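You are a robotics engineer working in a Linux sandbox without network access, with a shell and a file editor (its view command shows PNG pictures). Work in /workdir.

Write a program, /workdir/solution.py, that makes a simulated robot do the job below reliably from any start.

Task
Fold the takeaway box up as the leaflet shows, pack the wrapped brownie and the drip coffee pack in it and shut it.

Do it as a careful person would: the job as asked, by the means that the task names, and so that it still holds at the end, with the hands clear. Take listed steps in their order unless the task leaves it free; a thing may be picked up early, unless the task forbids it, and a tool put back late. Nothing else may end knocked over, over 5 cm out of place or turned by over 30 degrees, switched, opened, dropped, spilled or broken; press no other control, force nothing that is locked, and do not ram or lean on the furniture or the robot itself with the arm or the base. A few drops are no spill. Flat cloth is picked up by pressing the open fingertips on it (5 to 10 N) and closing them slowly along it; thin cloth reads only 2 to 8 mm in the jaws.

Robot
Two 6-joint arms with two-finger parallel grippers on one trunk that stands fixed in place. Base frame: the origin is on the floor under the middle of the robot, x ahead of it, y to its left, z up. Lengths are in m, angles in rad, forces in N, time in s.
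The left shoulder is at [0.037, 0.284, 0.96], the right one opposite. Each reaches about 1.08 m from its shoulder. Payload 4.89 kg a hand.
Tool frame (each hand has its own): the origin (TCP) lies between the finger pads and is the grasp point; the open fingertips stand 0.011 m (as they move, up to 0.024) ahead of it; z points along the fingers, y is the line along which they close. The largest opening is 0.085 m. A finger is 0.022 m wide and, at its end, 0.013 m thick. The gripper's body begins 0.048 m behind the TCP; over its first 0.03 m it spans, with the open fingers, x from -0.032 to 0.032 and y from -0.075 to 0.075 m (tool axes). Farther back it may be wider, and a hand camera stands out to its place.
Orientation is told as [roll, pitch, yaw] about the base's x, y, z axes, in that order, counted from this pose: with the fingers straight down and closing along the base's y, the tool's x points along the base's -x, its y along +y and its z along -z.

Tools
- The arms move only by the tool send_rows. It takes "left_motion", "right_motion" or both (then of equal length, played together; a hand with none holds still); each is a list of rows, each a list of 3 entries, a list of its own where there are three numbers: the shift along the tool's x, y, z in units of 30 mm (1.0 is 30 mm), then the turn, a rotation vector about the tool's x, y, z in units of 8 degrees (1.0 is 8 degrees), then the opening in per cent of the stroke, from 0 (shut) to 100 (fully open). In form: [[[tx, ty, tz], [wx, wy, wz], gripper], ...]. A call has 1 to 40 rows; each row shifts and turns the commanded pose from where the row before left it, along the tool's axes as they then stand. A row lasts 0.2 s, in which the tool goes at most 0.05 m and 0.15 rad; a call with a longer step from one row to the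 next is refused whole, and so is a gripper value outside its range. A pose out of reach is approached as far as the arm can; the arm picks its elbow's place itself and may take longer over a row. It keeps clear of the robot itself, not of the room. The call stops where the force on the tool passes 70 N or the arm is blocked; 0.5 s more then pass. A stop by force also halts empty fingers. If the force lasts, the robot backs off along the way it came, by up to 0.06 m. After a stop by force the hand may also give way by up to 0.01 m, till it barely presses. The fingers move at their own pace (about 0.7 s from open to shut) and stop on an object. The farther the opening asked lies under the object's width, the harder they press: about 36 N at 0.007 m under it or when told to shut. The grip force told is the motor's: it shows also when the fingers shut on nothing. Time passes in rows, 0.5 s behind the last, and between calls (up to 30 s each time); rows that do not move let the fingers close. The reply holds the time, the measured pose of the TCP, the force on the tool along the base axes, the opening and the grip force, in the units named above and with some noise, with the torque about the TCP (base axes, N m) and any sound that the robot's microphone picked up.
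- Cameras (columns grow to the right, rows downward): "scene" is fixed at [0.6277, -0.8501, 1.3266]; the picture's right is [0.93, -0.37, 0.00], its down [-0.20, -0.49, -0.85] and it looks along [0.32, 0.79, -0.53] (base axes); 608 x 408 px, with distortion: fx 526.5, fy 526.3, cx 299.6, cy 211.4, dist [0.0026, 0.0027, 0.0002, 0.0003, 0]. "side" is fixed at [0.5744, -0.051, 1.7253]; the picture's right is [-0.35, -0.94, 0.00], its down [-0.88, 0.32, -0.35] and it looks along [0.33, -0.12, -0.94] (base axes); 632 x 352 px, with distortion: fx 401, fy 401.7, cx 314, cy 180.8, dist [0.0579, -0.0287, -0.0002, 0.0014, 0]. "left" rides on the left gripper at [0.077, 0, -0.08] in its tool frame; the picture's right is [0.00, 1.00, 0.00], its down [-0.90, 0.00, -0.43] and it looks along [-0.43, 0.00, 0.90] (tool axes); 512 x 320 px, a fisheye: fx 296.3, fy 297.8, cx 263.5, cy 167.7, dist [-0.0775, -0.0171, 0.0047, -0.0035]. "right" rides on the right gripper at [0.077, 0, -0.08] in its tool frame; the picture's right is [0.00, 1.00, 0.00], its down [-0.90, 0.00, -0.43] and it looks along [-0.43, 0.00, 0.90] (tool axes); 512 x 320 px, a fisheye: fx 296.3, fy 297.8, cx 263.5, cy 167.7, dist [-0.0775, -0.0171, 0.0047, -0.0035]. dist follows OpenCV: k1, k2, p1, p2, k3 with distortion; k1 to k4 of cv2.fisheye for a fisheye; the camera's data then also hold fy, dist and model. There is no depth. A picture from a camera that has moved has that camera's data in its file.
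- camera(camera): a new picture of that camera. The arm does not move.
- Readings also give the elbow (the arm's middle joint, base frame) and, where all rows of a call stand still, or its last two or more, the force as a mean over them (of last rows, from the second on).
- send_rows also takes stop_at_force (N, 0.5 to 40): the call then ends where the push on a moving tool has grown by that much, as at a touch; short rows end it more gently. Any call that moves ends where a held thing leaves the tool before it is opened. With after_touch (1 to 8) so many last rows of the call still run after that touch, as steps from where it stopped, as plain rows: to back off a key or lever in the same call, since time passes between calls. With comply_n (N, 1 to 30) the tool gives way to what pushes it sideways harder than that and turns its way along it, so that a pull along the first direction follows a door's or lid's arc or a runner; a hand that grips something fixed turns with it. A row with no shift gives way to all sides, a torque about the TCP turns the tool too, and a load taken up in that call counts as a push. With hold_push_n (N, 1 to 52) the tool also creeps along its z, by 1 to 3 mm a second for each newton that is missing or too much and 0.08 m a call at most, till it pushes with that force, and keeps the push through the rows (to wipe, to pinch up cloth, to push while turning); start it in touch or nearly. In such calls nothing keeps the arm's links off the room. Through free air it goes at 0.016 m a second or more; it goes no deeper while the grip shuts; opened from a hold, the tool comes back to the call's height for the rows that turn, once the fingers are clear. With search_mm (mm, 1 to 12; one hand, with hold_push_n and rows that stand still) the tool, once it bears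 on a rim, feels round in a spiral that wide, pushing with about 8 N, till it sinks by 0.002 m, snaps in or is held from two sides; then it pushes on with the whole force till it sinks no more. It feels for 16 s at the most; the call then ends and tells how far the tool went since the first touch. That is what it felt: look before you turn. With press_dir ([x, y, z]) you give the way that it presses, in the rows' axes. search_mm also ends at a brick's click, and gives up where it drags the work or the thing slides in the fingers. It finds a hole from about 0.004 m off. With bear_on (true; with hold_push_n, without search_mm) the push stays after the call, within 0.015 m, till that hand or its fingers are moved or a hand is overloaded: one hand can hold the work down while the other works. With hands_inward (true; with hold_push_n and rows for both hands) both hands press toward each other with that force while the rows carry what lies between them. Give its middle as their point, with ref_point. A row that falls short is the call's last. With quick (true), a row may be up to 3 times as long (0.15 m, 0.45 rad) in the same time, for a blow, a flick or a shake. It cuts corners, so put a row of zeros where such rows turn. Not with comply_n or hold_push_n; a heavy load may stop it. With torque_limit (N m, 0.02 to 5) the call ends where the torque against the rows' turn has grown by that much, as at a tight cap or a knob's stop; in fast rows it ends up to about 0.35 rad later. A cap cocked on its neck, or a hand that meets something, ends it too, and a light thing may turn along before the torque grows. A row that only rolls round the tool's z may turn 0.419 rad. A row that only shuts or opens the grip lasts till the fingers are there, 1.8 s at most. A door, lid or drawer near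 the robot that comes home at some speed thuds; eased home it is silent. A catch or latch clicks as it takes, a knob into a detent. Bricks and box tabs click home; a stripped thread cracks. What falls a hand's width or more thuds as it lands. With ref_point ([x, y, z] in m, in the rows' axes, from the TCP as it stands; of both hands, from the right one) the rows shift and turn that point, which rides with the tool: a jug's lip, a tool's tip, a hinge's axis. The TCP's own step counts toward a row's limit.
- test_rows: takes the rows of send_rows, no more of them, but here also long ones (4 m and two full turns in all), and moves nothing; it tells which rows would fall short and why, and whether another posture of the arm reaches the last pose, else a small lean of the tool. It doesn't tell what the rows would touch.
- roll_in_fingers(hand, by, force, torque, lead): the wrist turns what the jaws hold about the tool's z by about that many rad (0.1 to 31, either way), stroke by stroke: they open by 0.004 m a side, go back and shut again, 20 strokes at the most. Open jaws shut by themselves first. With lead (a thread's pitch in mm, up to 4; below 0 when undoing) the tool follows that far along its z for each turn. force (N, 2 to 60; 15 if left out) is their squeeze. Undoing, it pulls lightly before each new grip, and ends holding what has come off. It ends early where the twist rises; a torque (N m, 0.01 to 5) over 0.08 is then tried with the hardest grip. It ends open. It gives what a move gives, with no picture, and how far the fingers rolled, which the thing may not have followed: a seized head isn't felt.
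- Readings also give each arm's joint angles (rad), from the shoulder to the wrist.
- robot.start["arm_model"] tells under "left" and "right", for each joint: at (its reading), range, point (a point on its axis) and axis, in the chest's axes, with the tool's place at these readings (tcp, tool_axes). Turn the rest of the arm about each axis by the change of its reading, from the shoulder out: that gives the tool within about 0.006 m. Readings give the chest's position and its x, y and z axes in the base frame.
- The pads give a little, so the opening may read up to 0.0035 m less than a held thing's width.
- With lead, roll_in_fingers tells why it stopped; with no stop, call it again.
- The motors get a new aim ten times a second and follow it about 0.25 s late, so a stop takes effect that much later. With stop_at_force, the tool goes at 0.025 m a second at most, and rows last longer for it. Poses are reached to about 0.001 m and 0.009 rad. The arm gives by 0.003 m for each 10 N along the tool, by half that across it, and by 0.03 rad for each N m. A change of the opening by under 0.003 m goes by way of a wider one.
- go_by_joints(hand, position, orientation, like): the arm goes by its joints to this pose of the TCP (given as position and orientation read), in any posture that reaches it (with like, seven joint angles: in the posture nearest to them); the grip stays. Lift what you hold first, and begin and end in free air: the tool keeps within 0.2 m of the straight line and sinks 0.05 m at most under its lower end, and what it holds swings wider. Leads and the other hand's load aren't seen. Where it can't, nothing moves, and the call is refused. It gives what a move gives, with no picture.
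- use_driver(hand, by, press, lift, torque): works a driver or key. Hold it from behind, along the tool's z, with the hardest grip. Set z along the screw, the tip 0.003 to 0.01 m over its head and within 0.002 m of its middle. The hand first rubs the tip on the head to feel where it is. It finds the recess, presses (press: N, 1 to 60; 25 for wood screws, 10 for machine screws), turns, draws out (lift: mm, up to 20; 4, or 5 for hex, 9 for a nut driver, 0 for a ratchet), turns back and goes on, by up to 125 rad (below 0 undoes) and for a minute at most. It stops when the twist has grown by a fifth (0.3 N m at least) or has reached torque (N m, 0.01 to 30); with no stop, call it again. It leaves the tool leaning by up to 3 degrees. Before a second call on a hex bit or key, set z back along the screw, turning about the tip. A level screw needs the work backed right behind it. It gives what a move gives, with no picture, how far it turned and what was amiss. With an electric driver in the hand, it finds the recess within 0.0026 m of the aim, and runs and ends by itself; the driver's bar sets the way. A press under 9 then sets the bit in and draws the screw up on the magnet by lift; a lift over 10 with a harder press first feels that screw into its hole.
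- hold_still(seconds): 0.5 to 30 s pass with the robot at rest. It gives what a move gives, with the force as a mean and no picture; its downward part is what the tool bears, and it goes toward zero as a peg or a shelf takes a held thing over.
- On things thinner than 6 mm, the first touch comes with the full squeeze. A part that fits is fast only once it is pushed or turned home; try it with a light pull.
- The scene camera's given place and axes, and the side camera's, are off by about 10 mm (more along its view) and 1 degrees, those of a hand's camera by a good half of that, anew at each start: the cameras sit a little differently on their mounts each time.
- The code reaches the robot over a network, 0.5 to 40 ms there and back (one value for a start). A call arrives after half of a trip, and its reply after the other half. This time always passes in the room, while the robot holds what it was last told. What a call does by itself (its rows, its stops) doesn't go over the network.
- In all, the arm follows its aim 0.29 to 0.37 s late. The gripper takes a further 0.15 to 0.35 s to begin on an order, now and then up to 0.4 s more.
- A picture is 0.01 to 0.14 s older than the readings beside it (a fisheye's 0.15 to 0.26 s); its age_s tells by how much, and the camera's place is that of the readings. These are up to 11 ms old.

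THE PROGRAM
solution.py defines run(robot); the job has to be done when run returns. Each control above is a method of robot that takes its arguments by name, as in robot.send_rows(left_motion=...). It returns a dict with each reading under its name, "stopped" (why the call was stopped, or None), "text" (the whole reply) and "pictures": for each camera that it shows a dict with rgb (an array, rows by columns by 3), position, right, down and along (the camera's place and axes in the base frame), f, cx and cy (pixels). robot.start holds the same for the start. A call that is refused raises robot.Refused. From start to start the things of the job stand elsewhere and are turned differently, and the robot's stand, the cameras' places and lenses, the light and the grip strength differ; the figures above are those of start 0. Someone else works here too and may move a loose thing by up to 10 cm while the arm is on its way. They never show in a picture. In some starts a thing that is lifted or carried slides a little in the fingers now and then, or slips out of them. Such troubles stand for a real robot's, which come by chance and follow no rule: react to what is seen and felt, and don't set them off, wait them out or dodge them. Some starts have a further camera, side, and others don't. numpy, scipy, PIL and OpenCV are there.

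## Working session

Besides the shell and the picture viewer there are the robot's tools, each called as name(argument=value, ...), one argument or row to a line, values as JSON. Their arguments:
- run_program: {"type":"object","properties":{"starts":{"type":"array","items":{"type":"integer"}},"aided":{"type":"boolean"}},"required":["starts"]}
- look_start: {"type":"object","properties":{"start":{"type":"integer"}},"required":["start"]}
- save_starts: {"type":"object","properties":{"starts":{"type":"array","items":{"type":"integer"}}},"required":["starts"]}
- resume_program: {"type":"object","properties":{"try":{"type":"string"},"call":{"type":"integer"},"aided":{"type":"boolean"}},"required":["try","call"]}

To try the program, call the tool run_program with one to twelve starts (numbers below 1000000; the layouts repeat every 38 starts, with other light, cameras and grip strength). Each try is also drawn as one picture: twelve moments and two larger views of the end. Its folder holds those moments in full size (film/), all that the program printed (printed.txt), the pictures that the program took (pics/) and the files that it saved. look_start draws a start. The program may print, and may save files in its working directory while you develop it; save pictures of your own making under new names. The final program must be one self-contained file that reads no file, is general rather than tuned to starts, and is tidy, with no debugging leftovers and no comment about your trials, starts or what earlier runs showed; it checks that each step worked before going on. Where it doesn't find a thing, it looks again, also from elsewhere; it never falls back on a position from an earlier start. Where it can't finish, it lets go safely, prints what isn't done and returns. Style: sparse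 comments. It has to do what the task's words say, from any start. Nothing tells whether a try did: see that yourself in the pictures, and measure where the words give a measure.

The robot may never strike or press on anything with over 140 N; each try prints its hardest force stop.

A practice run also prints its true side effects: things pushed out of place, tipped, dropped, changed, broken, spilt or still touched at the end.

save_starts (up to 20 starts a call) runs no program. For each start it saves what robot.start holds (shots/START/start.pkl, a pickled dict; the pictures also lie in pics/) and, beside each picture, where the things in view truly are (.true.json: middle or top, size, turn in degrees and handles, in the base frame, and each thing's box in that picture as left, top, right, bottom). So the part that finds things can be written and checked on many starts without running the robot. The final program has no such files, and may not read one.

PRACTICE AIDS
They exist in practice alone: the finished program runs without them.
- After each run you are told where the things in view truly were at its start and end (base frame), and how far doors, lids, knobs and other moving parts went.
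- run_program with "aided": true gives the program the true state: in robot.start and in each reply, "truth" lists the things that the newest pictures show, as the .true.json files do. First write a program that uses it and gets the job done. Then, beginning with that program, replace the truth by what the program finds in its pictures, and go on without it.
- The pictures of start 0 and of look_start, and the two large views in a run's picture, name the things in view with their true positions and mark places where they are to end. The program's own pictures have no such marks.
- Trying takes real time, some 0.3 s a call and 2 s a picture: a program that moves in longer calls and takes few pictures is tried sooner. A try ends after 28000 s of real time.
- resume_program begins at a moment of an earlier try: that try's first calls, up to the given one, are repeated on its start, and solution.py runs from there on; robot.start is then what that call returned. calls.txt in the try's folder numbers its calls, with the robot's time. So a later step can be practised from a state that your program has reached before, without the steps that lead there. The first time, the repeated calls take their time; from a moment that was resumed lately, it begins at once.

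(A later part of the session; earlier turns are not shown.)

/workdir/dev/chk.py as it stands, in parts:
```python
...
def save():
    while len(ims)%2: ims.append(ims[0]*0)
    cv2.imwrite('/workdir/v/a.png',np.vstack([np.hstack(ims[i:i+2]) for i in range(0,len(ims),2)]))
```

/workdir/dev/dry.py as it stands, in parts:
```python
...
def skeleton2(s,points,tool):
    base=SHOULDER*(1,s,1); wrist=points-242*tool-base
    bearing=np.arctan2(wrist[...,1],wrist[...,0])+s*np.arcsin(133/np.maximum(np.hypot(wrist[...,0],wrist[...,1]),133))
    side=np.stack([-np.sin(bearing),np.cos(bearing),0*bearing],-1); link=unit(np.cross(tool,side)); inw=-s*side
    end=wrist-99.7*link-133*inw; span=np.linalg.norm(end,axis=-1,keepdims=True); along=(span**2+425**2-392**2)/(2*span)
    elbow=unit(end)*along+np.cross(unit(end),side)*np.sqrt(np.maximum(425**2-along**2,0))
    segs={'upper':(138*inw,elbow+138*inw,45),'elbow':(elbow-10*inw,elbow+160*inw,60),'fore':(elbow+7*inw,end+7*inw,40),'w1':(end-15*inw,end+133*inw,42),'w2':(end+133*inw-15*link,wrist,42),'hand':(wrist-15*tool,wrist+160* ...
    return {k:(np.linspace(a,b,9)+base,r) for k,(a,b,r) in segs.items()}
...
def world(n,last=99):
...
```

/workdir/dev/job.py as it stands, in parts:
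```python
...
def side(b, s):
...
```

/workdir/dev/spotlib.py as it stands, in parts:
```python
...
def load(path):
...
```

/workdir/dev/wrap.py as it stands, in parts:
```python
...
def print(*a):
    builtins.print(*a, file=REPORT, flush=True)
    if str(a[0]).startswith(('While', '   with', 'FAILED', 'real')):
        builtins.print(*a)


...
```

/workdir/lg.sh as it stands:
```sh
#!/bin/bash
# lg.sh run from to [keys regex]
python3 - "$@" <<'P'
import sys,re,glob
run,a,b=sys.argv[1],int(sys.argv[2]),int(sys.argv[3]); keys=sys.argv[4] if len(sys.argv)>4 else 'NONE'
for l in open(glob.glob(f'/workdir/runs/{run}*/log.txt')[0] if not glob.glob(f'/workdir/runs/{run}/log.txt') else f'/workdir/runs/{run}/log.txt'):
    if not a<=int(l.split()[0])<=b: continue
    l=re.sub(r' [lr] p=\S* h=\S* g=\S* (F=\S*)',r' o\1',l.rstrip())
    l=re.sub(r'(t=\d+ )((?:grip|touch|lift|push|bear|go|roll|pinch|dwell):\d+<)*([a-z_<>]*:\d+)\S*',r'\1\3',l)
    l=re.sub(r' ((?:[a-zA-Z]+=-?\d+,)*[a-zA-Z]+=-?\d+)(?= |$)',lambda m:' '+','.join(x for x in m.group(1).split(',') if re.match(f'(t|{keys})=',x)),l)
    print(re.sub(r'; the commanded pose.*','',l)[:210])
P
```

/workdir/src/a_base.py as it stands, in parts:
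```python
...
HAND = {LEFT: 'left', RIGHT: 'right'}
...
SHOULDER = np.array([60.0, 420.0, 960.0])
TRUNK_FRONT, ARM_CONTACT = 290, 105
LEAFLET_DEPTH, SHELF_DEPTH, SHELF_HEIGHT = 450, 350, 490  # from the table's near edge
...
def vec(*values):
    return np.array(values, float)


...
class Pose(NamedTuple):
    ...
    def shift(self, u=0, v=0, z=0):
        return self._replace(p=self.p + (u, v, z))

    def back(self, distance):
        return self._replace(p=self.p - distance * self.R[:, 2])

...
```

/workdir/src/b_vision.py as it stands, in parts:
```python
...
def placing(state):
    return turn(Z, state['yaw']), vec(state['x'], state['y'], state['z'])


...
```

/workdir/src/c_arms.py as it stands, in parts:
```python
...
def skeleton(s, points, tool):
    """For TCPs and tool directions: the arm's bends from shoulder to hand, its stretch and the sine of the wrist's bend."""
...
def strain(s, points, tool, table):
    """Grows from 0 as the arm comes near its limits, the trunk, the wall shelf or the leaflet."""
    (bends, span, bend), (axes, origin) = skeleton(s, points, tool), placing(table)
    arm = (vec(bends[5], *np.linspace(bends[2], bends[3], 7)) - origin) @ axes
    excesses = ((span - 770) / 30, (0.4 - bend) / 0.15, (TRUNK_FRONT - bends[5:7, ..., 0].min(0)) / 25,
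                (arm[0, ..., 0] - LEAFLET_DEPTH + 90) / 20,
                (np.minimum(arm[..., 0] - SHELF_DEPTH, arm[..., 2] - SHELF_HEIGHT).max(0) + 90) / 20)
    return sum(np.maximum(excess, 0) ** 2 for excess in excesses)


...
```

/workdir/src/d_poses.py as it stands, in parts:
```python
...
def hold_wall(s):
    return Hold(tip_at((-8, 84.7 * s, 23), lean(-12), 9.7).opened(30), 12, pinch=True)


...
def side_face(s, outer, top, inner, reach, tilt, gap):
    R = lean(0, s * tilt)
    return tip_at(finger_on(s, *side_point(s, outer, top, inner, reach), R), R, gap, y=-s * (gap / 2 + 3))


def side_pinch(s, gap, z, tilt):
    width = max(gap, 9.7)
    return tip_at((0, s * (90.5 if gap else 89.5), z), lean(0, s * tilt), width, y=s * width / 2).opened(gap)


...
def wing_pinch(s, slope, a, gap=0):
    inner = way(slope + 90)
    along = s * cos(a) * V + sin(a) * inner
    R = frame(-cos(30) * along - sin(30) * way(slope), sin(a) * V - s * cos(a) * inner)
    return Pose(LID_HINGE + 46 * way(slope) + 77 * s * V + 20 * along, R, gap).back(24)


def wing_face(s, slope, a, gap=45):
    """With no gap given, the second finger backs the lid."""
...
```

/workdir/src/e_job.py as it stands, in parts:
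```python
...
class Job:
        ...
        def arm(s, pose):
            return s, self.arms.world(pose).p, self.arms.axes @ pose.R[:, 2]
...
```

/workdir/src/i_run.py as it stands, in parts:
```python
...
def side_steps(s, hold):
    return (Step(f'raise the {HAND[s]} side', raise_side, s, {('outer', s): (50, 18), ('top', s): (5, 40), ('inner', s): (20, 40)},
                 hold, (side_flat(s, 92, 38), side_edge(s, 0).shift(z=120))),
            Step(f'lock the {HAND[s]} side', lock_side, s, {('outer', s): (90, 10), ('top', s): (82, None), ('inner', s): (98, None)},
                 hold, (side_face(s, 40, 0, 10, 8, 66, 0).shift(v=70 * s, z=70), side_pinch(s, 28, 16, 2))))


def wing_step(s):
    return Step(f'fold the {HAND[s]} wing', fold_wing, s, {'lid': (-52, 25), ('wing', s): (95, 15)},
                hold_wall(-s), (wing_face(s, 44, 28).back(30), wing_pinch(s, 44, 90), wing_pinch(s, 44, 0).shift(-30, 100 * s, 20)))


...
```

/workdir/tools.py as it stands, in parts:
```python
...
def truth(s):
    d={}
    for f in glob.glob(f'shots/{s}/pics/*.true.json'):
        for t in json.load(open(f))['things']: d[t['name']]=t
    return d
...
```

```bash
cd /workdir; cat > /tmp/a.py <<'E'
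import pickle,glob,re
for f in sorted(glob.glob('runs/075_start1/spot_*brownie.pkl'))[20:42]:
    d=pickle.load(open(f,'rb'))
    t=[t for k,t in d['truth'].items() if isinstance(k,str) and 'brownie' in k][0]
    print(f[-22:],d['ok'],'wrapped brownie' in d['fresh'],t['centre'],t['tilt'], {k:round(d['box'][k]) for k in ('x','y','yaw')})
E
python3 /tmp/a.py; grep -n "==\|carry\|shove" runs/075_start1/report.txt | sed -n 10,40p; ./lg.sh 075_start1 374 460
```

```text
/spot_0253_brownie.pkl False True [0.45, 0.085, 0.756] 0 {'x': 564, 'y': -217, 'yaw': 39}
/spot_0272_brownie.pkl False True [0.45, 0.085, 0.756] 0 {'x': 563, 'y': -217, 'yaw': 38}
/spot_0296_brownie.pkl False True [0.45, 0.085, 0.756] 0 {'x': 564, 'y': -219, 'yaw': 38}
/spot_0300_brownie.pkl False True [0.45, 0.085, 0.756] 0 {'x': 561, 'y': -217, 'yaw': 38}
/spot_0307_brownie.pkl False True [0.45, 0.085, 0.756] 0 {'x': 561, 'y': -216, 'yaw': 38}
/spot_0326_brownie.pkl False True [0.45, 0.085, 0.756] 0 {'x': 562, 'y': -216, 'yaw': 38}
/spot_0350_brownie.pkl False True [0.45, 0.085, 0.756] 0 {'x': 561, 'y': -215, 'yaw': 38}
/spot_0358_brownie.pkl False True [0.45, 0.085, 0.756] 0 {'x': 593, 'y': -213, 'yaw': 74}
/spot_0368_brownie.pkl False True [0.45, 0.085, 0.756] 0 {'x': 594, 'y': -212, 'yaw': 75}
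/spot_0374_brownie.pkl False True [0.45, 0.085, 0.756] 0 {'x': 630, 'y': -234, 'yaw': 68}
/spot_0400_brownie.pkl False True [0.452, 0.085, 0.756] 1 {'x': 632, 'y': -235, 'yaw': 67}
/spot_0407_brownie.pkl False True [0.452, 0.085, 0.756] 1 {'x': 631, 'y': -234, 'yaw': 67}
/spot_0415_brownie.pkl False True [0.456, 0.086, 0.75] 5 {'x': 631, 'y': -235, 'yaw': 67}
/spot_0424_brownie.pkl True True [0.456, 0.087, 0.75] 5 {'x': 537, 'y': -160, 'yaw': 20}
/spot_0429_brownie.pkl True True [0.456, 0.087, 0.75] 5 {'x': 539, 'y': -160, 'yaw': 20}
/spot_0436_brownie.pkl False True [0.456, 0.087, 0.75] 5 {'x': 539, 'y': -159, 'yaw': 20}
/spot_0452_brownie.pkl False True [0.456, 0.086, 0.75] 5 {'x': 539, 'y': -160, 'yaw': 21}
/spot_0458_brownie.pkl False True [0.456, 0.086, 0.75] 5 {'x': 537, 'y': -161, 'yaw': 20}
/spot_0478_brownie.pkl True True [0.456, 0.086, 0.75] 5 {'x': 537, 'y': -160, 'yaw': 20}
/spot_0481_brownie.pkl True True [0.456, 0.086, 0.75] 5 {'x': 537, 'y': -160, 'yaw': 20}
/spot_0485_brownie.pkl True True [0.456, 0.086, 0.75] 5 {'x': 537, 'y': -160, 'yaw': 20}
/spot_0493_brownie.pkl True True [0.424, 0.004, 0.75] 5 {'x': 537, 'y': -160, 'yaw': 20}
30:== 5 fold the right ears (call 184)
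31:#184 carry [[657, -260, 56], [563, -217, 38]]
37:== 6 square the walls (call 238)
39:== 7 raise the right side (call 253)
41:== 8 lock the right side (call 272)
43:== 9 raise the left side (call 296)
47:== 10 lock the left side (call 326)
49:== 11 fold the flap (call 350)
50:#350 carry [[561, -215, 38], [594, -214, 74]]
53:== 12 fold the left wing (call 368)
54:#368 carry [[594, -212, 75], [631, -233, 68]]
61:== 13 fold the right wing (call 415)
62:#415 carry [[631, -235, 67], [536, -158, 20]]
67:== 14 set the tray ready (call 452)
69:== 15 pack the coffee (call 459)
73:== 16 pack the brownie (call 479)
75:#481 shove (1, 'brownie')
375 t=729 fold_wing:1079 l* p=[85,171,101] h=62.5 g=54.8/0 F=[0,0,0] oF=[1,2,13] 
376 t=730 fold_wing:1080 l* p=[83,117,101] h=62.3 g=54.8/0 F=[-1,0,0] oF=[1,1,11] 
377 t=733 fold_wing:1081 l* p=[84,118,101] h=78.5 g=2.9/19 F=[2,3,0] oF=[2,1,12] 
378 t=737 fold_wing:1082 l* p=[58,76,130] h=103.8 g=3.3/19 F=[-1,-3,-1] oF=[1,3,13] 
379 t=742 fold_wing:1083 oF=[-1,-2,-2] oF=[0,4,12] 
380 t=744 fold_wing:1084 l* p=[64,101,123] h=95.9 g=3.0/19 F=[-2,-2,-2] oF=[0,-1,13] 
381 t=746 fold_wing:1085 l* p=[64,101,123] h=90.1 g=35.9/0 F=[0,-1,0] oF=[0,-1,12] 
382 t=747 fold_wing:1086 l* p=[75,165,149] h=111.4 g=44.8/0 F=[0,0,0] oF=[-1,-1,12] 
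383 t=749 fold_wing:1087 l* p=[110,159,99] h=62.4 g=44.8/0 F=[0,0,0] oF=[0,0,12] 
384 t=753 fold_wing:1088 l* p=[82,86,108] h=71.5 g=44.8/0 F=[0,2,0] oF=[0,-2,12] 
385 t=755 fold_wing:1089 l* p=[83,68,107] h=79.1 g=17.3/0 F=[1,2,-1] oF=[1,-2,12] 
386 t=764 fold_wing:1090 oF=[1,1,-1] oF=[-1,0,12] 
387 t=765 fold_wing:1091 l* p=[87,66,105] h=76.9 g=17.3/1 F=[0,-1,-1] oF=[1,-1,4]  stopped in row 3 (left hand): the arm was blocked (forearm on something outside)
389 t=766 let_go:447 l* p=[86,66,106] h=77.6 g=17.3/1 F=[0,0,-2] oF=[1,0,3] 
390 t=768 let_go:452 l* p=[87,67,106] h=70.1 g=38.4/0 F=[0,1,1] oF=[0,0,4] 
391 t=769 let_go:455 l* p=[117,132,131] h=95.1 g=38.2/0 F=[0,1,1] oF=[0,0,2] 
392 t=770 withdraw:845 l* p=[116,191,185] h=149.7 g=38.2/0 F=[0,0,0] oF=[-1,0,3] 
393 t=773 park:728 l* p=[16,286,179] h=168.4 g=84.7/0 F=[0,0,0] oF=[0,1,3] 
394 t=774 let_go:447 oF=[-1,0,0] r* p=[-14,-87,46] h=20.1 g=9.6/24 F=[-1,0,0] 
395 t=776 let_go:452 oF=[-1,0,0] r* p=[-14,-87,46] h=20.8 g=30.4/0 F=[0,0,1] 
396 t=777 let_go:455 oF=[1,0,0] r* p=[-32,-88,122] h=96.9 g=30.4/0 F=[0,0,0] 
397 t=778 withdraw:845 oF=[1,0,0] r* p=[-31,-146,178] h=152.6 g=30.4/0 F=[0,0,1] 
398 t=780 park:728 oF=[0,0,0] r* p=[-185,-217,177] h=166.4 g=84.9/0 F=[-1,1,0] 
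399 t=782 look:781 l* p=[-29,147,191] h=155.2 g=84.7/0 F=[0,1,0] oF=[0,1,0] 
401 t=785 take_wall:889 oF=[0,-1,0] r* p=[-22,-85,103] h=78.5 g=30.4/0 F=[0,0,0] 
402 t=786 take_wall:889 oF=[0,-2,0] r* p=[-24,-85,104] h=78.6 g=30.4/0 F=[0,-1,1] 
403 t=789 take_wall:890 oF=[0,0,0] r* p=[-12,-84,46] h=21.3 g=30.4/0 F=[0,0,0] 
404 t=791 take_wall:892 oF=[0,0,0] r* p=[-12,-84,46] h=20.4 g=9.8/24 F=[0,0,0] 
405 t=792 take_wall:893 oF=[-1,0,1] r* p=[-12,-84,46] h=20.2 g=9.8/24 F=[-1,3,12] 
406 t=794 look:781 l* p=[-28,147,192] h=156.6 g=84.7/0 F=[0,0,0] oF=[0,3,10] 
408 t=796 fold_wing:1087 l* p=[112,157,99] h=62.4 g=44.8/0 F=[-1,0,0] oF=[-1,3,12] 
409 t=800 fold_wing:1088 l* p=[81,85,108] h=71.0 g=44.8/0 F=[0,1,0] oF=[-1,3,11] 
410 t=803 fold_wing:1089 l* p=[83,68,108] h=80.2 g=16.8/1 F=[-1,2,0] oF=[-1,0,10] 
411 t=811 fold_wing:1090 oF=[0,0,-1] oF=[0,0,12] 
412 t=813 fold_wing:1091 l* p=[88,67,104] h=76.5 g=17.1/2 F=[0,0,-1] oF=[1,-3,10] 
413 t=816 fold_wing:1092 l* p=[103,152,123] h=85.0 g=45.2/0 F=[0,-1,0] oF=[-3,1,13] 
414 t=819 look:781 l* p=[-26,148,191] h=155.0 g=85.4/0 F=[0,0,1] oF=[0,0,12] 
416 t=822 park:728 l* p=[14,286,180] h=169.1 g=85.4/0 F=[1,0,-1] oF=[0,0,13] 
417 t=823 carry:1359 oF=[1,0,0] r* p=[-12,-85,46] h=20.3 g=9.8/24 F=[-1,2,12] 
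418 t=824 carry:1364 oF=[0,0,1] r* p=[-12,-86,46] h=20.4 g=9.8/24 F=[-2,-1,10] 
419 t=826 carry:1364 oF=[0,0,1] r* p=[-11,-85,46] h=20.2 g=9.8/24 F=[2,-2,8] 
420 t=828 carry:1364 oF=[0,-1,0] r* p=[-13,-86,46] h=20.3 g=9.8/24 F=[3,-2,7] 
421 t=830 carry:1364 oF=[0,0,-1] r* p=[-12,-86,46] h=20.3 g=9.8/24 F=[0,-2,5] 
422 t=831 carry:1367 oF=[0,0,0] r* p=[-12,-86,46] h=20.1 g=9.8/24 F=[-1,-2,10] 
423 t=834 look:781 l* p=[-48,141,196] h=162.9 g=85.4/0 F=[0,0,0] oF=[-2,-2,12] 
425 t=835 let_go:447 oF=[0,0,0] r* p=[-12,-84,46] h=20.1 g=9.8/24 F=[2,-1,12] 
426 t=838 let_go:452 oF=[-1,0,0] r* p=[-12,-84,46] h=21.0 g=30.6/0 F=[0,0,0] 
427 t=839 let_go:455 oF=[0,1,0] r* p=[-30,-82,115] h=90.3 g=30.6/0 F=[0,1,0] 
428 t=841 look:781 oF=[1,0,0] r* p=[-26,-148,191] h=155.7 g=84.8/0 F=[-1,0,0] 
430 t=843 take_wall:889 l* p=[-26,84,104] h=79.5 g=30.5/0 F=[1,1,-1] oF=[1,0,0] 
431 t=844 take_wall:889 l* p=[-25,84,106] h=81.0 g=30.5/0 F=[0,0,0] oF=[0,0,0] 
432 t=848 take_wall:890 l* p=[-12,86,47] h=22.4 g=30.5/0 F=[0,0,0] oF=[0,1,0] 
433 t=850 take_wall:892 l* p=[-12,86,47] h=21.6 g=9.4/24 F=[0,0,0] oF=[0,0,1] 
434 t=851 take_wall:893 l* p=[-12,86,47] h=21.6 g=9.4/24 F=[-1,2,11] oF=[1,0,1] 
435 t=853 look:781 oF=[-1,3,12] r* p=[-28,-148,191] h=155.9 g=84.8/0 F=[0,-1,1] 
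437 t=856 fold_wing:1079 oF=[-1,3,11] r* p=[91,-172,93] h=51.1 g=55.0/0 F=[0,0,-1] 
438 t=858 fold_wing:1080 oF=[-1,2,12] r* p=[90,-118,91] h=49.3 g=55.0/0 F=[0,-1,0] 
439 t=860 fold_wing:1081 oF=[0,1,11] r* p=[90,-118,92] h=69.9 g=2.7/19 F=[-1,-1,1] 
440 t=864 fold_wing:1082 oF=[1,1,12] r* p=[56,-76,130] h=103.9 g=3.3/19 F=[-1,-2,1] 
441 t=869 fold_wing:1083 oF=[2,2,13] oF=[1,-2,1] 
442 t=871 fold_wing:1084 oF=[0,4,11] r* p=[63,-102,123] h=95.9 g=3.1/19 F=[-1,0,-1] 
443 t=873 fold_wing:1085 oF=[-1,2,11] r* p=[63,-102,123] h=89.6 g=36.2/0 F=[-1,0,0] 
444 t=876 fold_wing:1086 oF=[0,1,11] r* p=[73,-163,148] h=110.5 g=45.0/0 F=[0,0,0] 
445 t=877 fold_wing:1087 oF=[-2,3,13] r* p=[110,-156,97] h=59.9 g=45.0/0 F=[-1,0,-1] 
446 t=881 fold_wing:1088 oF=[-2,2,13] r* p=[81,-86,109] h=71.8 g=45.0/0 F=[1,-3,1] 
447 t=884 fold_wing:1089 oF=[-2,4,14] r* p=[82,-69,107] h=79.1 g=17.2/1 F=[-1,-1,-1] 
448 t=892 fold_wing:1090 oF=[0,2,14] oF=[1,-1,0] 
449 t=893 fold_wing:1091 oF=[-1,1,13] r* p=[90,-68,100] h=72.2 g=17.2/1 F=[-1,0,1] 
450 t=897 fold_wing:1092 oF=[1,0,14] r* p=[103,-153,123] h=85.8 g=45.2/0 F=[0,0,0] 
451 t=900 look:781 oF=[0,1,13] r* p=[-28,-148,191] h=154.8 g=85.3/0 F=[0,0,1] 
453 t=902 park:728 oF=[0,1,12] r* p=[36,-282,182] h=171.2 g=85.3/0 F=[1,0,1] 
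454 t=903 let_go:447 l* p=[-12,86,47] h=21.4 g=9.4/23 F=[0,1,11] oF=[1,0,0] 
455 t=905 let_go:452 l* p=[-12,86,47] h=22.2 g=30.4/0 F=[0,-1,0] oF=[0,-1,-1] 
456 t=906 let_go:455 l* p=[-28,86,117] h=92.1 g=30.4/0 F=[0,0,-1] oF=[0,0,-1] 
457 t=908 look:781 l* p=[-48,142,192] h=158.9 g=85.2/0 F=[1,0,0] oF=[0,0,0] 
459 t=911 park:728 l* p=[-201,204,179] h=167.8 g=85.2/0 F=[-1,0,-1] oF=[0,0,0] 
460 t=914 seek:822 oF=[1,-1,-2] r* p=[288,-217,201] h=188.3 g=85.3/0 F=[0,-1,0] 
```

```bash
cd /workdir; cat dev/S.py; cat dev/dry.py; sed -n 385,389p runs/075_start1/calls.txt | cut -c1-600
```

```text
import sys,types,glob,os
S=sys.modules[__name__]
for _f in sorted(glob.glob('/workdir/src/*.py')): exec(compile(open(_f).read(),_f,'exec'),S.__dict__)
"""Kinematic dry run in the world frame with the real steps and stationing."""
import sys,time; sys.path[:0]=['/workdir','/workdir/dev']
import S, tools
from S import *
class Mock:
    class Refused(Exception): pass
    def __init__(m):
        m.P={s:Pose(vec(600,260*s,1050),lean(),85) for s in HAND}; m.log=[]; m.tag=''; m.held={s:False for s in HAND}; m.start=m.rep(); m.t=0; m.calls=0
    def rep(m,stop=None):
        r=dict(stopped=stop,text='click')
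        for s,h in HAND.items():
            p=m.P[s]; r.update({h+'_position':p.p/1e3,h+'_orientation':Rotation.from_matrix(p.R@UPRIGHT.T).as_euler('xyz'),h+'_opening':max(p.gap,9.7*m.held[s])/1e3,h+'_wrist_force':[0,0,0],h+'_grasp_force':3*m.held[s]})
        return r
    def hold_still(m,seconds): m.t+=seconds; return m.rep()
    def send_rows(m,left_motion=None,right_motion=None,**kw):
        rows={s:r for s,r in ((1,left_motion),(-1,right_motion)) if r}; m.t+=.6; m.calls+=1
        f=sys._getframe(1)
        while f.f_code.co_name in ('move','go','arrive','touch','grip','lift','push','bear','roll'): f=f.f_back
        for i in range(len(next(iter(rows.values())))):
            m.t+=.2
            for s,r in rows.items():
                p=m.P[s]; m.P[s]=Pose(p.p+p.R@np.array(r[i][0])*30,p.R@Rotation.from_rotvec(np.array(r[i][1])*np.radians(8)).as_matrix(),r[i][2]*.85)
                if m.P[s].gap>p.gap+3: m.held[s]=False
            m.log.append((m.tag,dict(m.P),tuple(rows),f'{f.f_code.co_name}:{f.f_lineno}'))
        return m.rep()
class DJ(Job):
    def look(j,s,exp=None): j.box|=exp or {}; j.arms.go(s,j.view(s),wait=2); return j.box
    def pinch(j,s,lo,hi,what,gap=0): j.arms.grip(s,gap); j.robot.held[s]=True; j.arms.last=j.robot.rep()
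    def picture(j,*a): return None
    def spot(j,*a): return True
def touch(self,s,z,force=3): self.go(s,self.aim(s).at_height(z+6.8 if z!=5 else 5),step=3); return z!=5
Arms.touch=touch
_grip=Arms.grip
def grip(self,s,gap,wait=4):
    _grip(self,s,gap,wait)
    if gap in (43,39) and wait==5: self.robot.held[s]=True; self.last=self.robot.rep()
    return self.gap(s)
Arms.grip=grip
def lift_edge(arms,s,edge,inward,force,angles):
    start=edge(0,-9).shift(z=6); arms.go(s,start.shift(z=110),start.shift(z=30),start,*[edge(a,3) for a in (0,8,20,*angles)],step=15)
S.lift_edge=lift_edge
def packed(job,s,name): job.arms.go(s,item_place(s,143,30)); job.park(s); return True
S.packed=packed
_shove,_carry=S.shove,S.carry
def shove(job,s,name,fault):
    a,b=best_shove(job,s,name,fault); _shove(job,s,name,fault)
    d=job.arms.axes@(b.p-a.p); d-=10*unit(d); job.items[name]['x']+=d[0]; job.items[name]['y']+=d[1]
    job.notes.append(f"shove {name[:3]} {np.round(d[:2]).astype(int).tolist()}")
def carry(j,route):
    _carry(j,route); ax,o=placing(j.table); j.notes.append(f"{j.robot.tag[:16]}:{np.round((placing(j.box)[1]-o)@ax).astype(int)[:2].tolist()},{j.box['yaw']-j.table['yaw']:.0f}{'W' if any(j.arms.bearing.values()) else 'T'}")
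S.shove,S.carry=shove,carry
def skeleton2(s,points,tool):
    base=SHOULDER*(1,s,1); wrist=points-242*tool-base
    bearing=np.arctan2(wrist[...,1],wrist[...,0])+s*np.arcsin(133/np.maximum(np.hypot(wrist[...,0],wrist[...,1]),133))
    side=np.stack([-np.sin(bearing),np.cos(bearing),0*bearing],-1); link=unit(np.cross(tool,side)); inw=-s*side
    end=wrist-99.7*link-133*inw; span=np.linalg.norm(end,axis=-1,keepdims=True); along=(span**2+425**2-392**2)/(2*span)
    elbow=unit(end)*along+np.cross(unit(end),side)*np.sqrt(np.maximum(425**2-along**2,0))
    segs={'upper':(138*inw,elbow+138*inw,45),'elbow':(elbow-10*inw,elbow+160*inw,60),'fore':(elbow+7*inw,end+7*inw,40),'w1':(end-15*inw,end+133*inw,42),'w2':(end+133*inw-15*link,wrist,42),'hand':(wrist-15*tool,wrist+160*tool,42)}
    return {k:(np.linspace(a,b,9)+base,r) for k,(a,b,r) in segs.items()}
def clearance(L,R):
    return {(a,b):np.linalg.norm(A[:,None]-B[None],axis=-1).min((0,1))-ra-rb for a,(A,ra) in L.items() for b,(B,rb) in R.items() if (a,b)!=('hand','hand')}
def layout(n):
    T=tools.truth(n); b=T['takeaway box']; yaw=45 if n in (1,4) else 0; c=np.array(b['centre'])*1e3
    O=c-138*heading(yaw) if yaw else vec(662 if n in (0,13,16,19,25,31,33) else 612,c[1],748)
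    items={k:dict(x=t['centre'][0]*1e3,y=t['centre'][1]*1e3,z=748,yaw=t['yaw'],size=SIZES[k]) for k in SIZES for name,t in T.items() if k in name}
    return dict(x=O[0],y=O[1],z=748,yaw=yaw),dict(x=c[0],y=c[1],z=748,yaw=wrap(b['yaw']+90)),items
def world(n,last=99):
    m=Mock(); j=DJ(m); j.table,b,j.items=layout(n); j.settle(dict.fromkeys(CREASES,0)|b); j.notes=[]
    for s in HAND: m.P[s]=j.arms.aims[s]=(lambda P:Pose(turn(Z,j.table['yaw'])@P.p+j.arms.origin+68*heading(b['yaw']),turn(Z,j.table['yaw'])@P.R,85))(camera_pose(vec(-170,210*s,250),(-40,20*s,0)))
    j.arms.last=m.rep()
    for i,st in enumerate(STEPS[:last]):
        m.tag=st.words
        try:
            if i: do_step(j,i,False)
        except Failed as e:
            import traceback
            j.notes.append(f'\n   FAILED {st.words}: {e} '+' '.join(f'{f.name}:{f.lineno}' for f in traceback.extract_tb(e.__traceback__)[2:])); break
    return m,j
if __name__=='__main__':
  for n in map(int,sys.argv[1:]):
    t=time.time(); m,j=world(n); L=m.log
    print('start',n,f'{time.time()-t:.0f}s calls {m.calls} sim {m.t:.0f}',' | '.join(j.notes))
    if not L: continue
    W={s:(vec(*[x[1][s].p for x in L]),vec(*[x[1][s].R[:,2] for x in L])) for s in HAND}
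    st=np.max([S.strain(s,*W[s],j.table) for s in HAND],0); c=clearance(*[skeleton2(s,*W[s]) for s in HAND]); cl=np.min(list(c.values()),0); seen={}
    for i,x in enumerate(L):
        if st[i]>1.5 or cl[i]<25:
            o=seen.setdefault((x[0],x[3],x[2]),[0,999,None]); o[0]=max(o[0],st[i])
            if cl[i]<o[1]: o[1:]=cl[i],min(c,key=lambda k:c[k][i])
    for k,o in seen.items(): print('    ',*k,f'strain {o[0]:.1f} clear {o[1]:.0f}',o[2])
385 755.2 s send_rows
386 763.7 s hold_still
387 764.9 s send_rows
388 764.9 s camera
389 765.8 s send_rows
```

```bash
cd /workdir; cat > dev/low.py <<'E'
import sys; sys.path[:0]=['/workdir','/workdir/dev']
from dry import *
for n in map(int,sys.argv[1:]):
    m,j=world(n); L=m.log; print('start',n)
    ax,o=placing(j.table)
    for s in HAND:
        W=(vec(*[x[1][s].p for x in L]),vec(*[x[1][s].R[:,2] for x in L]))
        sk=skeleton2(s,*W); seen={}
        for k in ('fore','w1','w2','hand'):
            P,r=sk[k]; P=P[[0,-1]] if k!='hand' else P[:1]; z=P[...,2]-748
            for i,x in enumerate(L):
                a=z[:,i].argmin()
                if z[a,i]<110:
                    key=(x[0],x[3].split(':')[0])
                    if key not in seen or z[a,i]<seen[key][0]: seen[key]=(z[a,i],k,np.round((P[a,i]-o)@ax)[:2].tolist(),x[3])
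        for k,v in seen.items(): print('   ',s,k,f'{v[0]:.0f}',*v[1:])
E
python3 dev/low.py 1 0 2
```

```text
start 1
    1 ('fold the left ears', 'fold_ear') 84 w2 [140.0, 341.0] fold_ear:88
    1 ('lock the left side', 'lock_side') 41 w2 [139.0, 488.0] lock_side:135
    1 ('fold the left wing', 'fold_wing') 58 w2 [182.0, 361.0] fold_wing:195
    1 ('fold the left wing', 'pinch') 67 w2 [153.0, 408.0] pinch:28
    1 ('fold the flap', 'fold_flap') 110 w2 [-43.0, 311.0] fold_flap:172
start 0
    1 ('fold the flap', 'fold_flap') 100 w2 [-26.0, 317.0] fold_flap:172
start 2
```

```bash
cd /workdir; python3 - <<'E'
import re
p='src/c_arms.py'; t=open(p).read()
t=t.replace('''"""Grows from 0 as the arm comes near its limits, the trunk, the wall shelf or the leaflet."""''','''"""Grows from 0 as the arm comes near its limits, the trunk, the board, the leaflet or the wall shelf."""''')
t=t.replace('''                (arm[0, ..., 0] - LEAFLET_DEPTH + 90) / 20,''','''                (WRIST_CLEARANCE - arm[-1, ..., 2]) / 12, (arm[0, ..., 0] - LEAFLET_DEPTH + 90) / 20,''')
open(p,'w').write(t)
p='src/a_base.py'; t=open(p).read()
t=t.replace('TRUNK_FRONT, ARM_CONTACT = 290, 105','TRUNK_FRONT, ARM_CONTACT, WRIST_CLEARANCE = 290, 105, 88')
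open(p,'w').write(t)
p='src/i_run.py'; t=open(p).read()
t=t.replace('''hold, (side_face(s, 40, 0, 10, 8, 66, 0).shift(v=70 * s, z=70), side_pinch(s, 28, 16, 2))))''','''hold, (*[side_face(s, 40, 0, 10, 8, 66, 0).shift(0, v * s, z) for v, z in ((70, 70), (30, -5))], side_pinch(s, 28, 16, 2))))''')
t=t.replace('''hold_wall(-s), (wing_face(s, 44, 28).back(30), wing_pinch(s, 44, 90), wing_pinch(s, 44, 0).shift(-30, 100 * s, 20)))''','''hold_wall(-s), (wing_face(s, 44, 28).back(30), wing_face(s, 34, 160, None), wing_pinch(s, 44, 90),
                                wing_pinch(s, 35, 0), wing_pinch(s, 44, 0).shift(-30, 100 * s, 20)))''')
open(p,'w').write(t)
E
python3 dev/low.py 1 4; python3 dev/dry.py 1 4
```

```text
start 1
    1 ('fold the left ears', 'fold_ear') 84 w2 [140.0, 341.0] fold_ear:88
    1 ('lock the left side', 'lock_side') 48 w2 [-70.0, 332.0] lock_side:135
start 4
    1 ('fold the left ears', 'fold_ear') 85 w2 [20.0, 481.0] fold_ear:88
    1 ('lock the left side', 'lock_side') 77 w2 [142.0, 633.0] lock_side:140
    1 ('fold the left wing', 'fold_wing') 70 w2 [281.0, 180.0] fold_wing:195
    1 ('fold the left wing', 'pinch') 82 w2 [273.0, 237.0] pinch:28
    1 ('fold the flap', 'fold_flap') 99 w2 [-16.0, 437.0] fold_flap:172
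start 1 6s calls 244 sim 533 shove cof [46, -66] | shove bro [-14, 53] | lift the lid:[130, 20],-50T | fold the left ea:[118, -60],10T | fold the right e:[94, -20],-14T | lock the left si:[154, -80],34W | 
   FAILED lock the left side: the arms would meet lock_side:148 go:97 move:67 check_spacing:62
     lift the lid shove:60 (-1,) strain 1.9 clear 111 ('hand', 'elbow')
     lock the left side lock_side:135 (1,) strain 5.4 clear 80 ('hand', 'upper')
     lock the left side lock_side:140 (1,) strain 5.0 clear 138 ('hand', 'upper')
     lock the left side lock_side:148 (1,) strain 0.0 clear 24 ('hand', 'w2')
start 4 9s calls 377 sim 839 lift the lid:[82, 40],-8T | raise the back w:[142, 0],-50T | fold the left ea:[82, 80],-8T | lock the left si:[118, 200],-14W | fold the flap:[94, 140],16W | fold the left wi:[82, -120],-8W | fold the right w:[130, -40],-50W
     lock the left side lock_side:135 (1,) strain 20.6 clear 340 ('hand', 'w2')
     lock the left side lock_side:140 (1,) strain 11.9 clear 266 ('hand', 'w2')
     pack the brownie pack:116 (1,) strain 2.0 clear 306 ('hand', 'w2')
     swing the lid over press:209 (1,) strain 5.1 clear 323 ('hand', 'w2')
     tuck the flap in tuck_flap:216 (1,) strain 2.0 clear 187 ('hand', 'w2')
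     tuck the flap in tuck_flap:223 (1,) strain 1.5 clear 330 ('hand', 'w2')
     tuck the flap in look:27 (-1,) strain 1.5 clear 335 ('w2', 'hand')
     square the box press:209 (1,) strain 5.1 clear 357 ('w2', 'hand')
```

```bash
cd /workdir; ls shots/1 shots/1/pics shots/4/pics; python3 - <<'E'
from PIL import Image
import glob
ims=[Image.open(f) for n in (1,4) for f in sorted(glob.glob(f'shots/{n}/pics/*scene.png')+glob.glob(f'shots/{n}/pics/*side.png'))]
print([i.size for i in ims])
W=Image.new('RGB',(1300,900))
for k,i in enumerate(ims): W.paste(i,((k%2)*650,(k//2)*450))
W.save('v/l14.png')
import tools
for n in (1,4,0):
    print(n,{k:(v.get('centre'),v.get('size'),v.get('yaw')) for k,v in tools.truth(n).items() if 'takeaway box ' not in k})
E
```

```text
shots/1:
pics
start.pkl

shots/1/pics:
000_left.json
000_left.png
000_left.true.json
000_right.json
000_right.png
000_right.true.json
000_scene.json
000_scene.png
000_scene.true.json
000_side.json
000_side.png
000_side.true.json

shots/4/pics:
000_left.json
000_left.png
000_left.true.json
000_right.json
000_right.png
000_right.true.json
000_scene.json
000_scene.png
000_scene.true.json
000_side.json
000_side.png
000_side.true.json
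[(608, 408), (632, 352), (608, 408), (632, 352)]
1 {'takeaway box': ([0.629, -0.205, 0.749], [0.176, 0.088, 0.003], -45.0), 'wrapped brownie': ([0.475, 0.031, 0.756], [0.075, 0.046, 0.017], 77.0), 'drip coffee pack': ([0.917, -0.178, 0.756], [0.095, 0.048, 0.016], -150.0)}
4 {'takeaway box': ([0.7, -0.134, 0.749], [0.176, 0.088, 0.003], -45.0), 'wrapped brownie': ([0.652, 0.172, 0.756], [0.075, 0.046, 0.017], 13.0), 'drip coffee pack': ([0.974, -0.125, 0.756], [0.095, 0.048, 0.016], 54.0), 'box board': ([0.76, -0.074, 0.744], [0.76, 0.42, 0.008], -45.0), 'rental dock leaflet': ([0.473, 0.536, 1.418], [0.42, 0.193, 0.265], -45.0)}
0 {'takeaway box': ([0.798, -0.142, 0.749], [0.176, 0.088, 0.003], -90.0), 'wrapped brownie': ([0.897, 0.13, 0.756], [0.075, 0.046, 0.017], -33.0), 'drip coffee pack': ([0.986, -0.415, 0.756], [0.095, 0.048, 0.016], 157.0)}
```

View /workdir/v/l14.png

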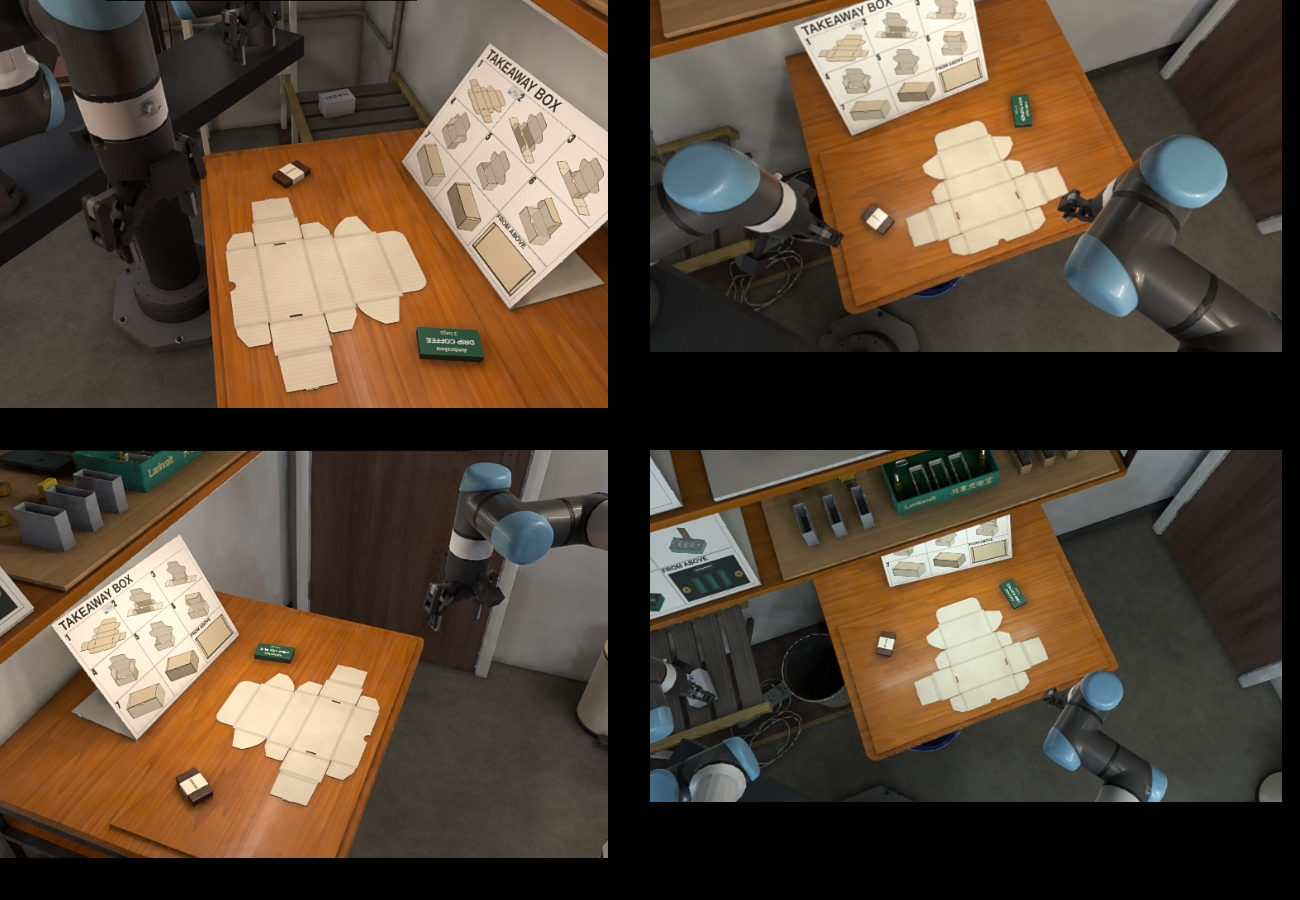

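```bash
cd /workdir; python3 - <<'E'
import re
p='src/c_arms.py'; t=open(p).read()
a=t.index('    (bends, span, bend), (axes, origin) = skeleton'); b=t.index('    return sum(np.maximum(excess')
t=t[:a]+'''    (bends, span, bend), (axes, origin) = skeleton(s, points, tool), placing(table)
    depth, across, height = np.moveaxis((vec(*np.linspace(bends[2], bends[3], 7), *bends[4:6]) - origin) @ axes, -1, 0)
    excesses = ((span - 770) / 30, (0.4 - bend) / 0.15, (TRUNK_FRONT - bends[5:7, ..., 0].min(0)) / 25,
                (np.min([PACK_HEIGHT - height, depth, TABLE_WIDTH / 2 - np.abs(across)], axis=0).max(0) + 70) / 12,
                (depth[-1] - LEAFLET_DEPTH + 90) / 20, (np.minimum(depth - SHELF_DEPTH, height - SHELF_HEIGHT).max(0) + 90) / 20)
'''+t[b:]
open(p,'w').write(t)
p='src/a_base.py'; t=open(p).read()
t=t.replace('TRUNK_FRONT, ARM_CONTACT, WRIST_CLEARANCE = 290, 105, 88','TRUNK_FRONT, ARM_CONTACT = 290, 105\nTABLE_WIDTH, PACK_HEIGHT = 800, 17')
open(p,'w').write(t)
E
python3 dev/low.py 1 4; python3 dev/dry.py 1 4
```

```text
start 1
    1 ('fold the left ears', 'fold_ear') 84 w2 [140.0, 341.0] fold_ear:88
    1 ('lock the left side', 'lock_side') 41 w2 [139.0, 488.0] lock_side:135
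    1 ('fold the left wing', 'fold_wing') 58 w2 [171.0, 361.0] fold_wing:195
    1 ('fold the left wing', 'pinch') 67 w2 [142.0, 408.0] pinch:28
    1 ('fold the flap', 'fold_flap') 110 w2 [-43.0, 311.0] fold_flap:172
start 4
    1 ('fold the left ears', 'fold_ear') 85 w2 [20.0, 481.0] fold_ear:88
    1 ('lock the left side', 'lock_side') 45 w2 [109.0, 549.0] lock_side:135
    1 ('fold the left wing', 'fold_wing') 61 w2 [179.0, 434.0] fold_wing:195
    1 ('fold the left wing', 'pinch') 70 w2 [152.0, 484.0] pinch:28
    1 ('fold the flap', 'fold_flap') 99 w2 [-16.0, 377.0] fold_flap:172
start 1 10s calls 394 sim 872 shove cof [46, -66] | shove bro [-14, 53] | lift the lid:[130, 20],-50T | fold the left ea:[118, -60],10T | fold the right e:[94, 20],-8T | fold the flap:[106, 20],28W | fold the left wi:[106, 0],22W | fold the right w:[106, 60],-26W | shove bro [-57, -57]
     lift the lid shove:60 (-1,) strain 1.9 clear 111 ('hand', 'elbow')
     lock the left side lock_side:140 (1,) strain 3.4 clear 250 ('hand', 'w2')
     fold the left wing fold_wing:195 (1,) strain 1.8 clear 214 ('hand', 'w2')
     swing the lid over press:209 (1,) strain 1.5 clear 367 ('hand', 'w2')
     square the box press:209 (1,) strain 1.5 clear 378 ('hand', 'w2')
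start 4 8s calls 361 sim 804 lift the lid:[82, 40],-8T | raise the back w:[142, 0],-50T | fold the left ea:[82, 80],-8T | fold the flap:[94, 80],16W | fold the right w:[106, 140],-26W
```

```bash
cd /workdir; cat > /tmp/b.py <<'E'
import sys; sys.path[:0]=['/workdir','/workdir/dev']
from S import *
np.set_printoptions(precision=0,suppress=True)
ax,o=placing(dict(x=630,y=-234,z=748,yaw=68))
for P in (wing_face(1,44,160,None),wing_face(1,34,160,None),wing_face(1,44,28).back(30),wing_pinch(1,38,0)):
    p=o+ax@P.p; t=ax@P.R[:,2]
    print(P.p,100*P.R[:,2]); print(skeleton(1,p,t)[0][2:6]-vec(0,0,748))
E
python3 /tmp/b.py; python3 - <<'E'
import pickle
s=pickle.load(open('/workdir/shots/1/start.pkl','rb'))
print(s.keys()); print(s['arm_model']['left']); print(s['chest position'] if 'chest position' in s else '')
E
```

```text
[ 83.  67. 107.] [-36. -87. -35.]
[[352. 238. 461.]
 [478. 159.  98.]
 [407.  46.  98.]
 [437.  27. 192.]]
[ 91.  67. 100.] [-41. -87. -28.]
[[371. 242. 441.]
 [486. 177.  72.]
 [420.  61.  72.]
 [445.  47. 167.]]
[110. 158.  99.] [-36. -87. -35.]
[[346. 251. 477.]
 [400. 219.  90.]
 [333. 105.  90.]
 [363.  87. 183.]]
[ 89. 118.  96.] [-39. -87. -31.]
[[357. 239. 456.]
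 [438. 189.  75.]
 [368.  76.  75.]
 [395.  59. 170.]]
dict_keys(['stopped', 'text', 'clock', 'left_position', 'left_orientation', 'left_wrist_force', 'left_torque', 'left_opening', 'left_grasp_force', 'left_joint angles', 'left_elbow', 'right_position', 'right_orientation', 'right_wrist_force', 'right_torque', 'right_opening', 'right_grasp_force', 'right_joint angles', 'right_elbow', 'chest position', 'chest axes', 'pictures', 'arm_model'])
{'at': [0.57893, 0.01484, 0.0, 1.8949, 1.90974, 1.5708, 0.57875], 'range': [[-2.96706, 2.96706], [-1.65806, 1.95477], [0.0, 0.0], [0.03491, 2.86234], [-1.15192, 4.76475], [-2.96706, 2.96706], [-3.05433, 3.05433]], 'point': [[0.06, 0.42, 0.0], [-0.0155, 0.3045, 0.0], [-0.0155, 0.3045, 0.0], [0.0615, 0.4107, 0.425], [0.3709, 0.2084, 0.2946], [0.3015, 0.1021, 0.2946], [0.3852, 0.0474, 0.1946]], 'axis': [[0.0, 0.0, -1.0], [0.5471, 0.8371, 0.0], [0.0, 0.0, 0.0], [0.5471, 0.8371, 0.0], [-0.5471, -0.8371, 0.0], [0.8371, -0.5471, 0.0001], [0.0, 0.0001, 1.0]], 'slides': [False, False, False, False, False, False, False], 'tcp': [0.3852, 0.0474, 0.0526], 'tool_axes': [[-1.0, 0.0002, 0.0], [0.0002, 1.0, -0.0001], [0.0, -0.0001, -1.0]]}
[-0.0001, 0.0001, 0.96]
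```

```bash
cd /workdir; python3 - <<'E'
import re
p='src/c_arms.py'; t=open(p).read()
t=t.replace('''vec(*np.linspace(bends[2], bends[3], 7), *bends[4:6])''','''vec(*np.linspace(bends[2], bends[3], 7), 1.4 * bends[4] - 0.4 * bends[5], bends[5])''')
t=t.replace('''.max(0) + 70) / 12,''','''.max(0) + 65) / 10,''')
open(p,'w').write(t)
p='dev/low.py'; t=open(p).read()
t=t.replace("P,r=sk[k]; P=P[[0,-1]] if k!='hand' else P[:1]; z=P[...,2]-748","P,r=sk[k]; P=P[[0,-1]] if k!='hand' else P[:1]\n            if k=='w2': P=P[:1]+(P[:1]-P[1:])*25/115\n            z=P[...,2]-748").replace('<110','<75')
open(p,'w').write(t)
E
python3 dev/low.py 1 4; python3 dev/dry.py 1 4
```

```text
start 1
start 4
    1 ('lock the left side', 'lock_side') 24 w2 [103.0, 559.0] lock_side:135
    1 ('fold the left wing', 'fold_wing') 36 w2 [155.0, 468.0] fold_wing:195
    1 ('fold the left ears', 'fold_ear') 65 w2 [17.0, 495.0] fold_ear:88
    1 ('fold the left wing', 'pinch') 46 w2 [123.0, 516.0] pinch:28
start 1 4s calls 124 sim 250 shove cof [46, -66] | shove bro [-14, 53] | lift the lid:[130, 20],-50T | shove cof [30, 3] | fold the left ea:[118, -100],40T | 
   FAILED fold the left ears: the arms would meet fold_ears:97 fold_ear:85 go:97 move:67 check_spacing:62
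     lift the lid shove:60 (-1,) strain 1.9 clear 111 ('hand', 'elbow')
start 4 7s calls 362 sim 806 lift the lid:[82, 40],-8T | raise the back w:[142, 0],-50T | fold the left ea:[82, 80],-8T | fold the flap:[106, 100],22W | fold the right w:[106, 140],-26W
```

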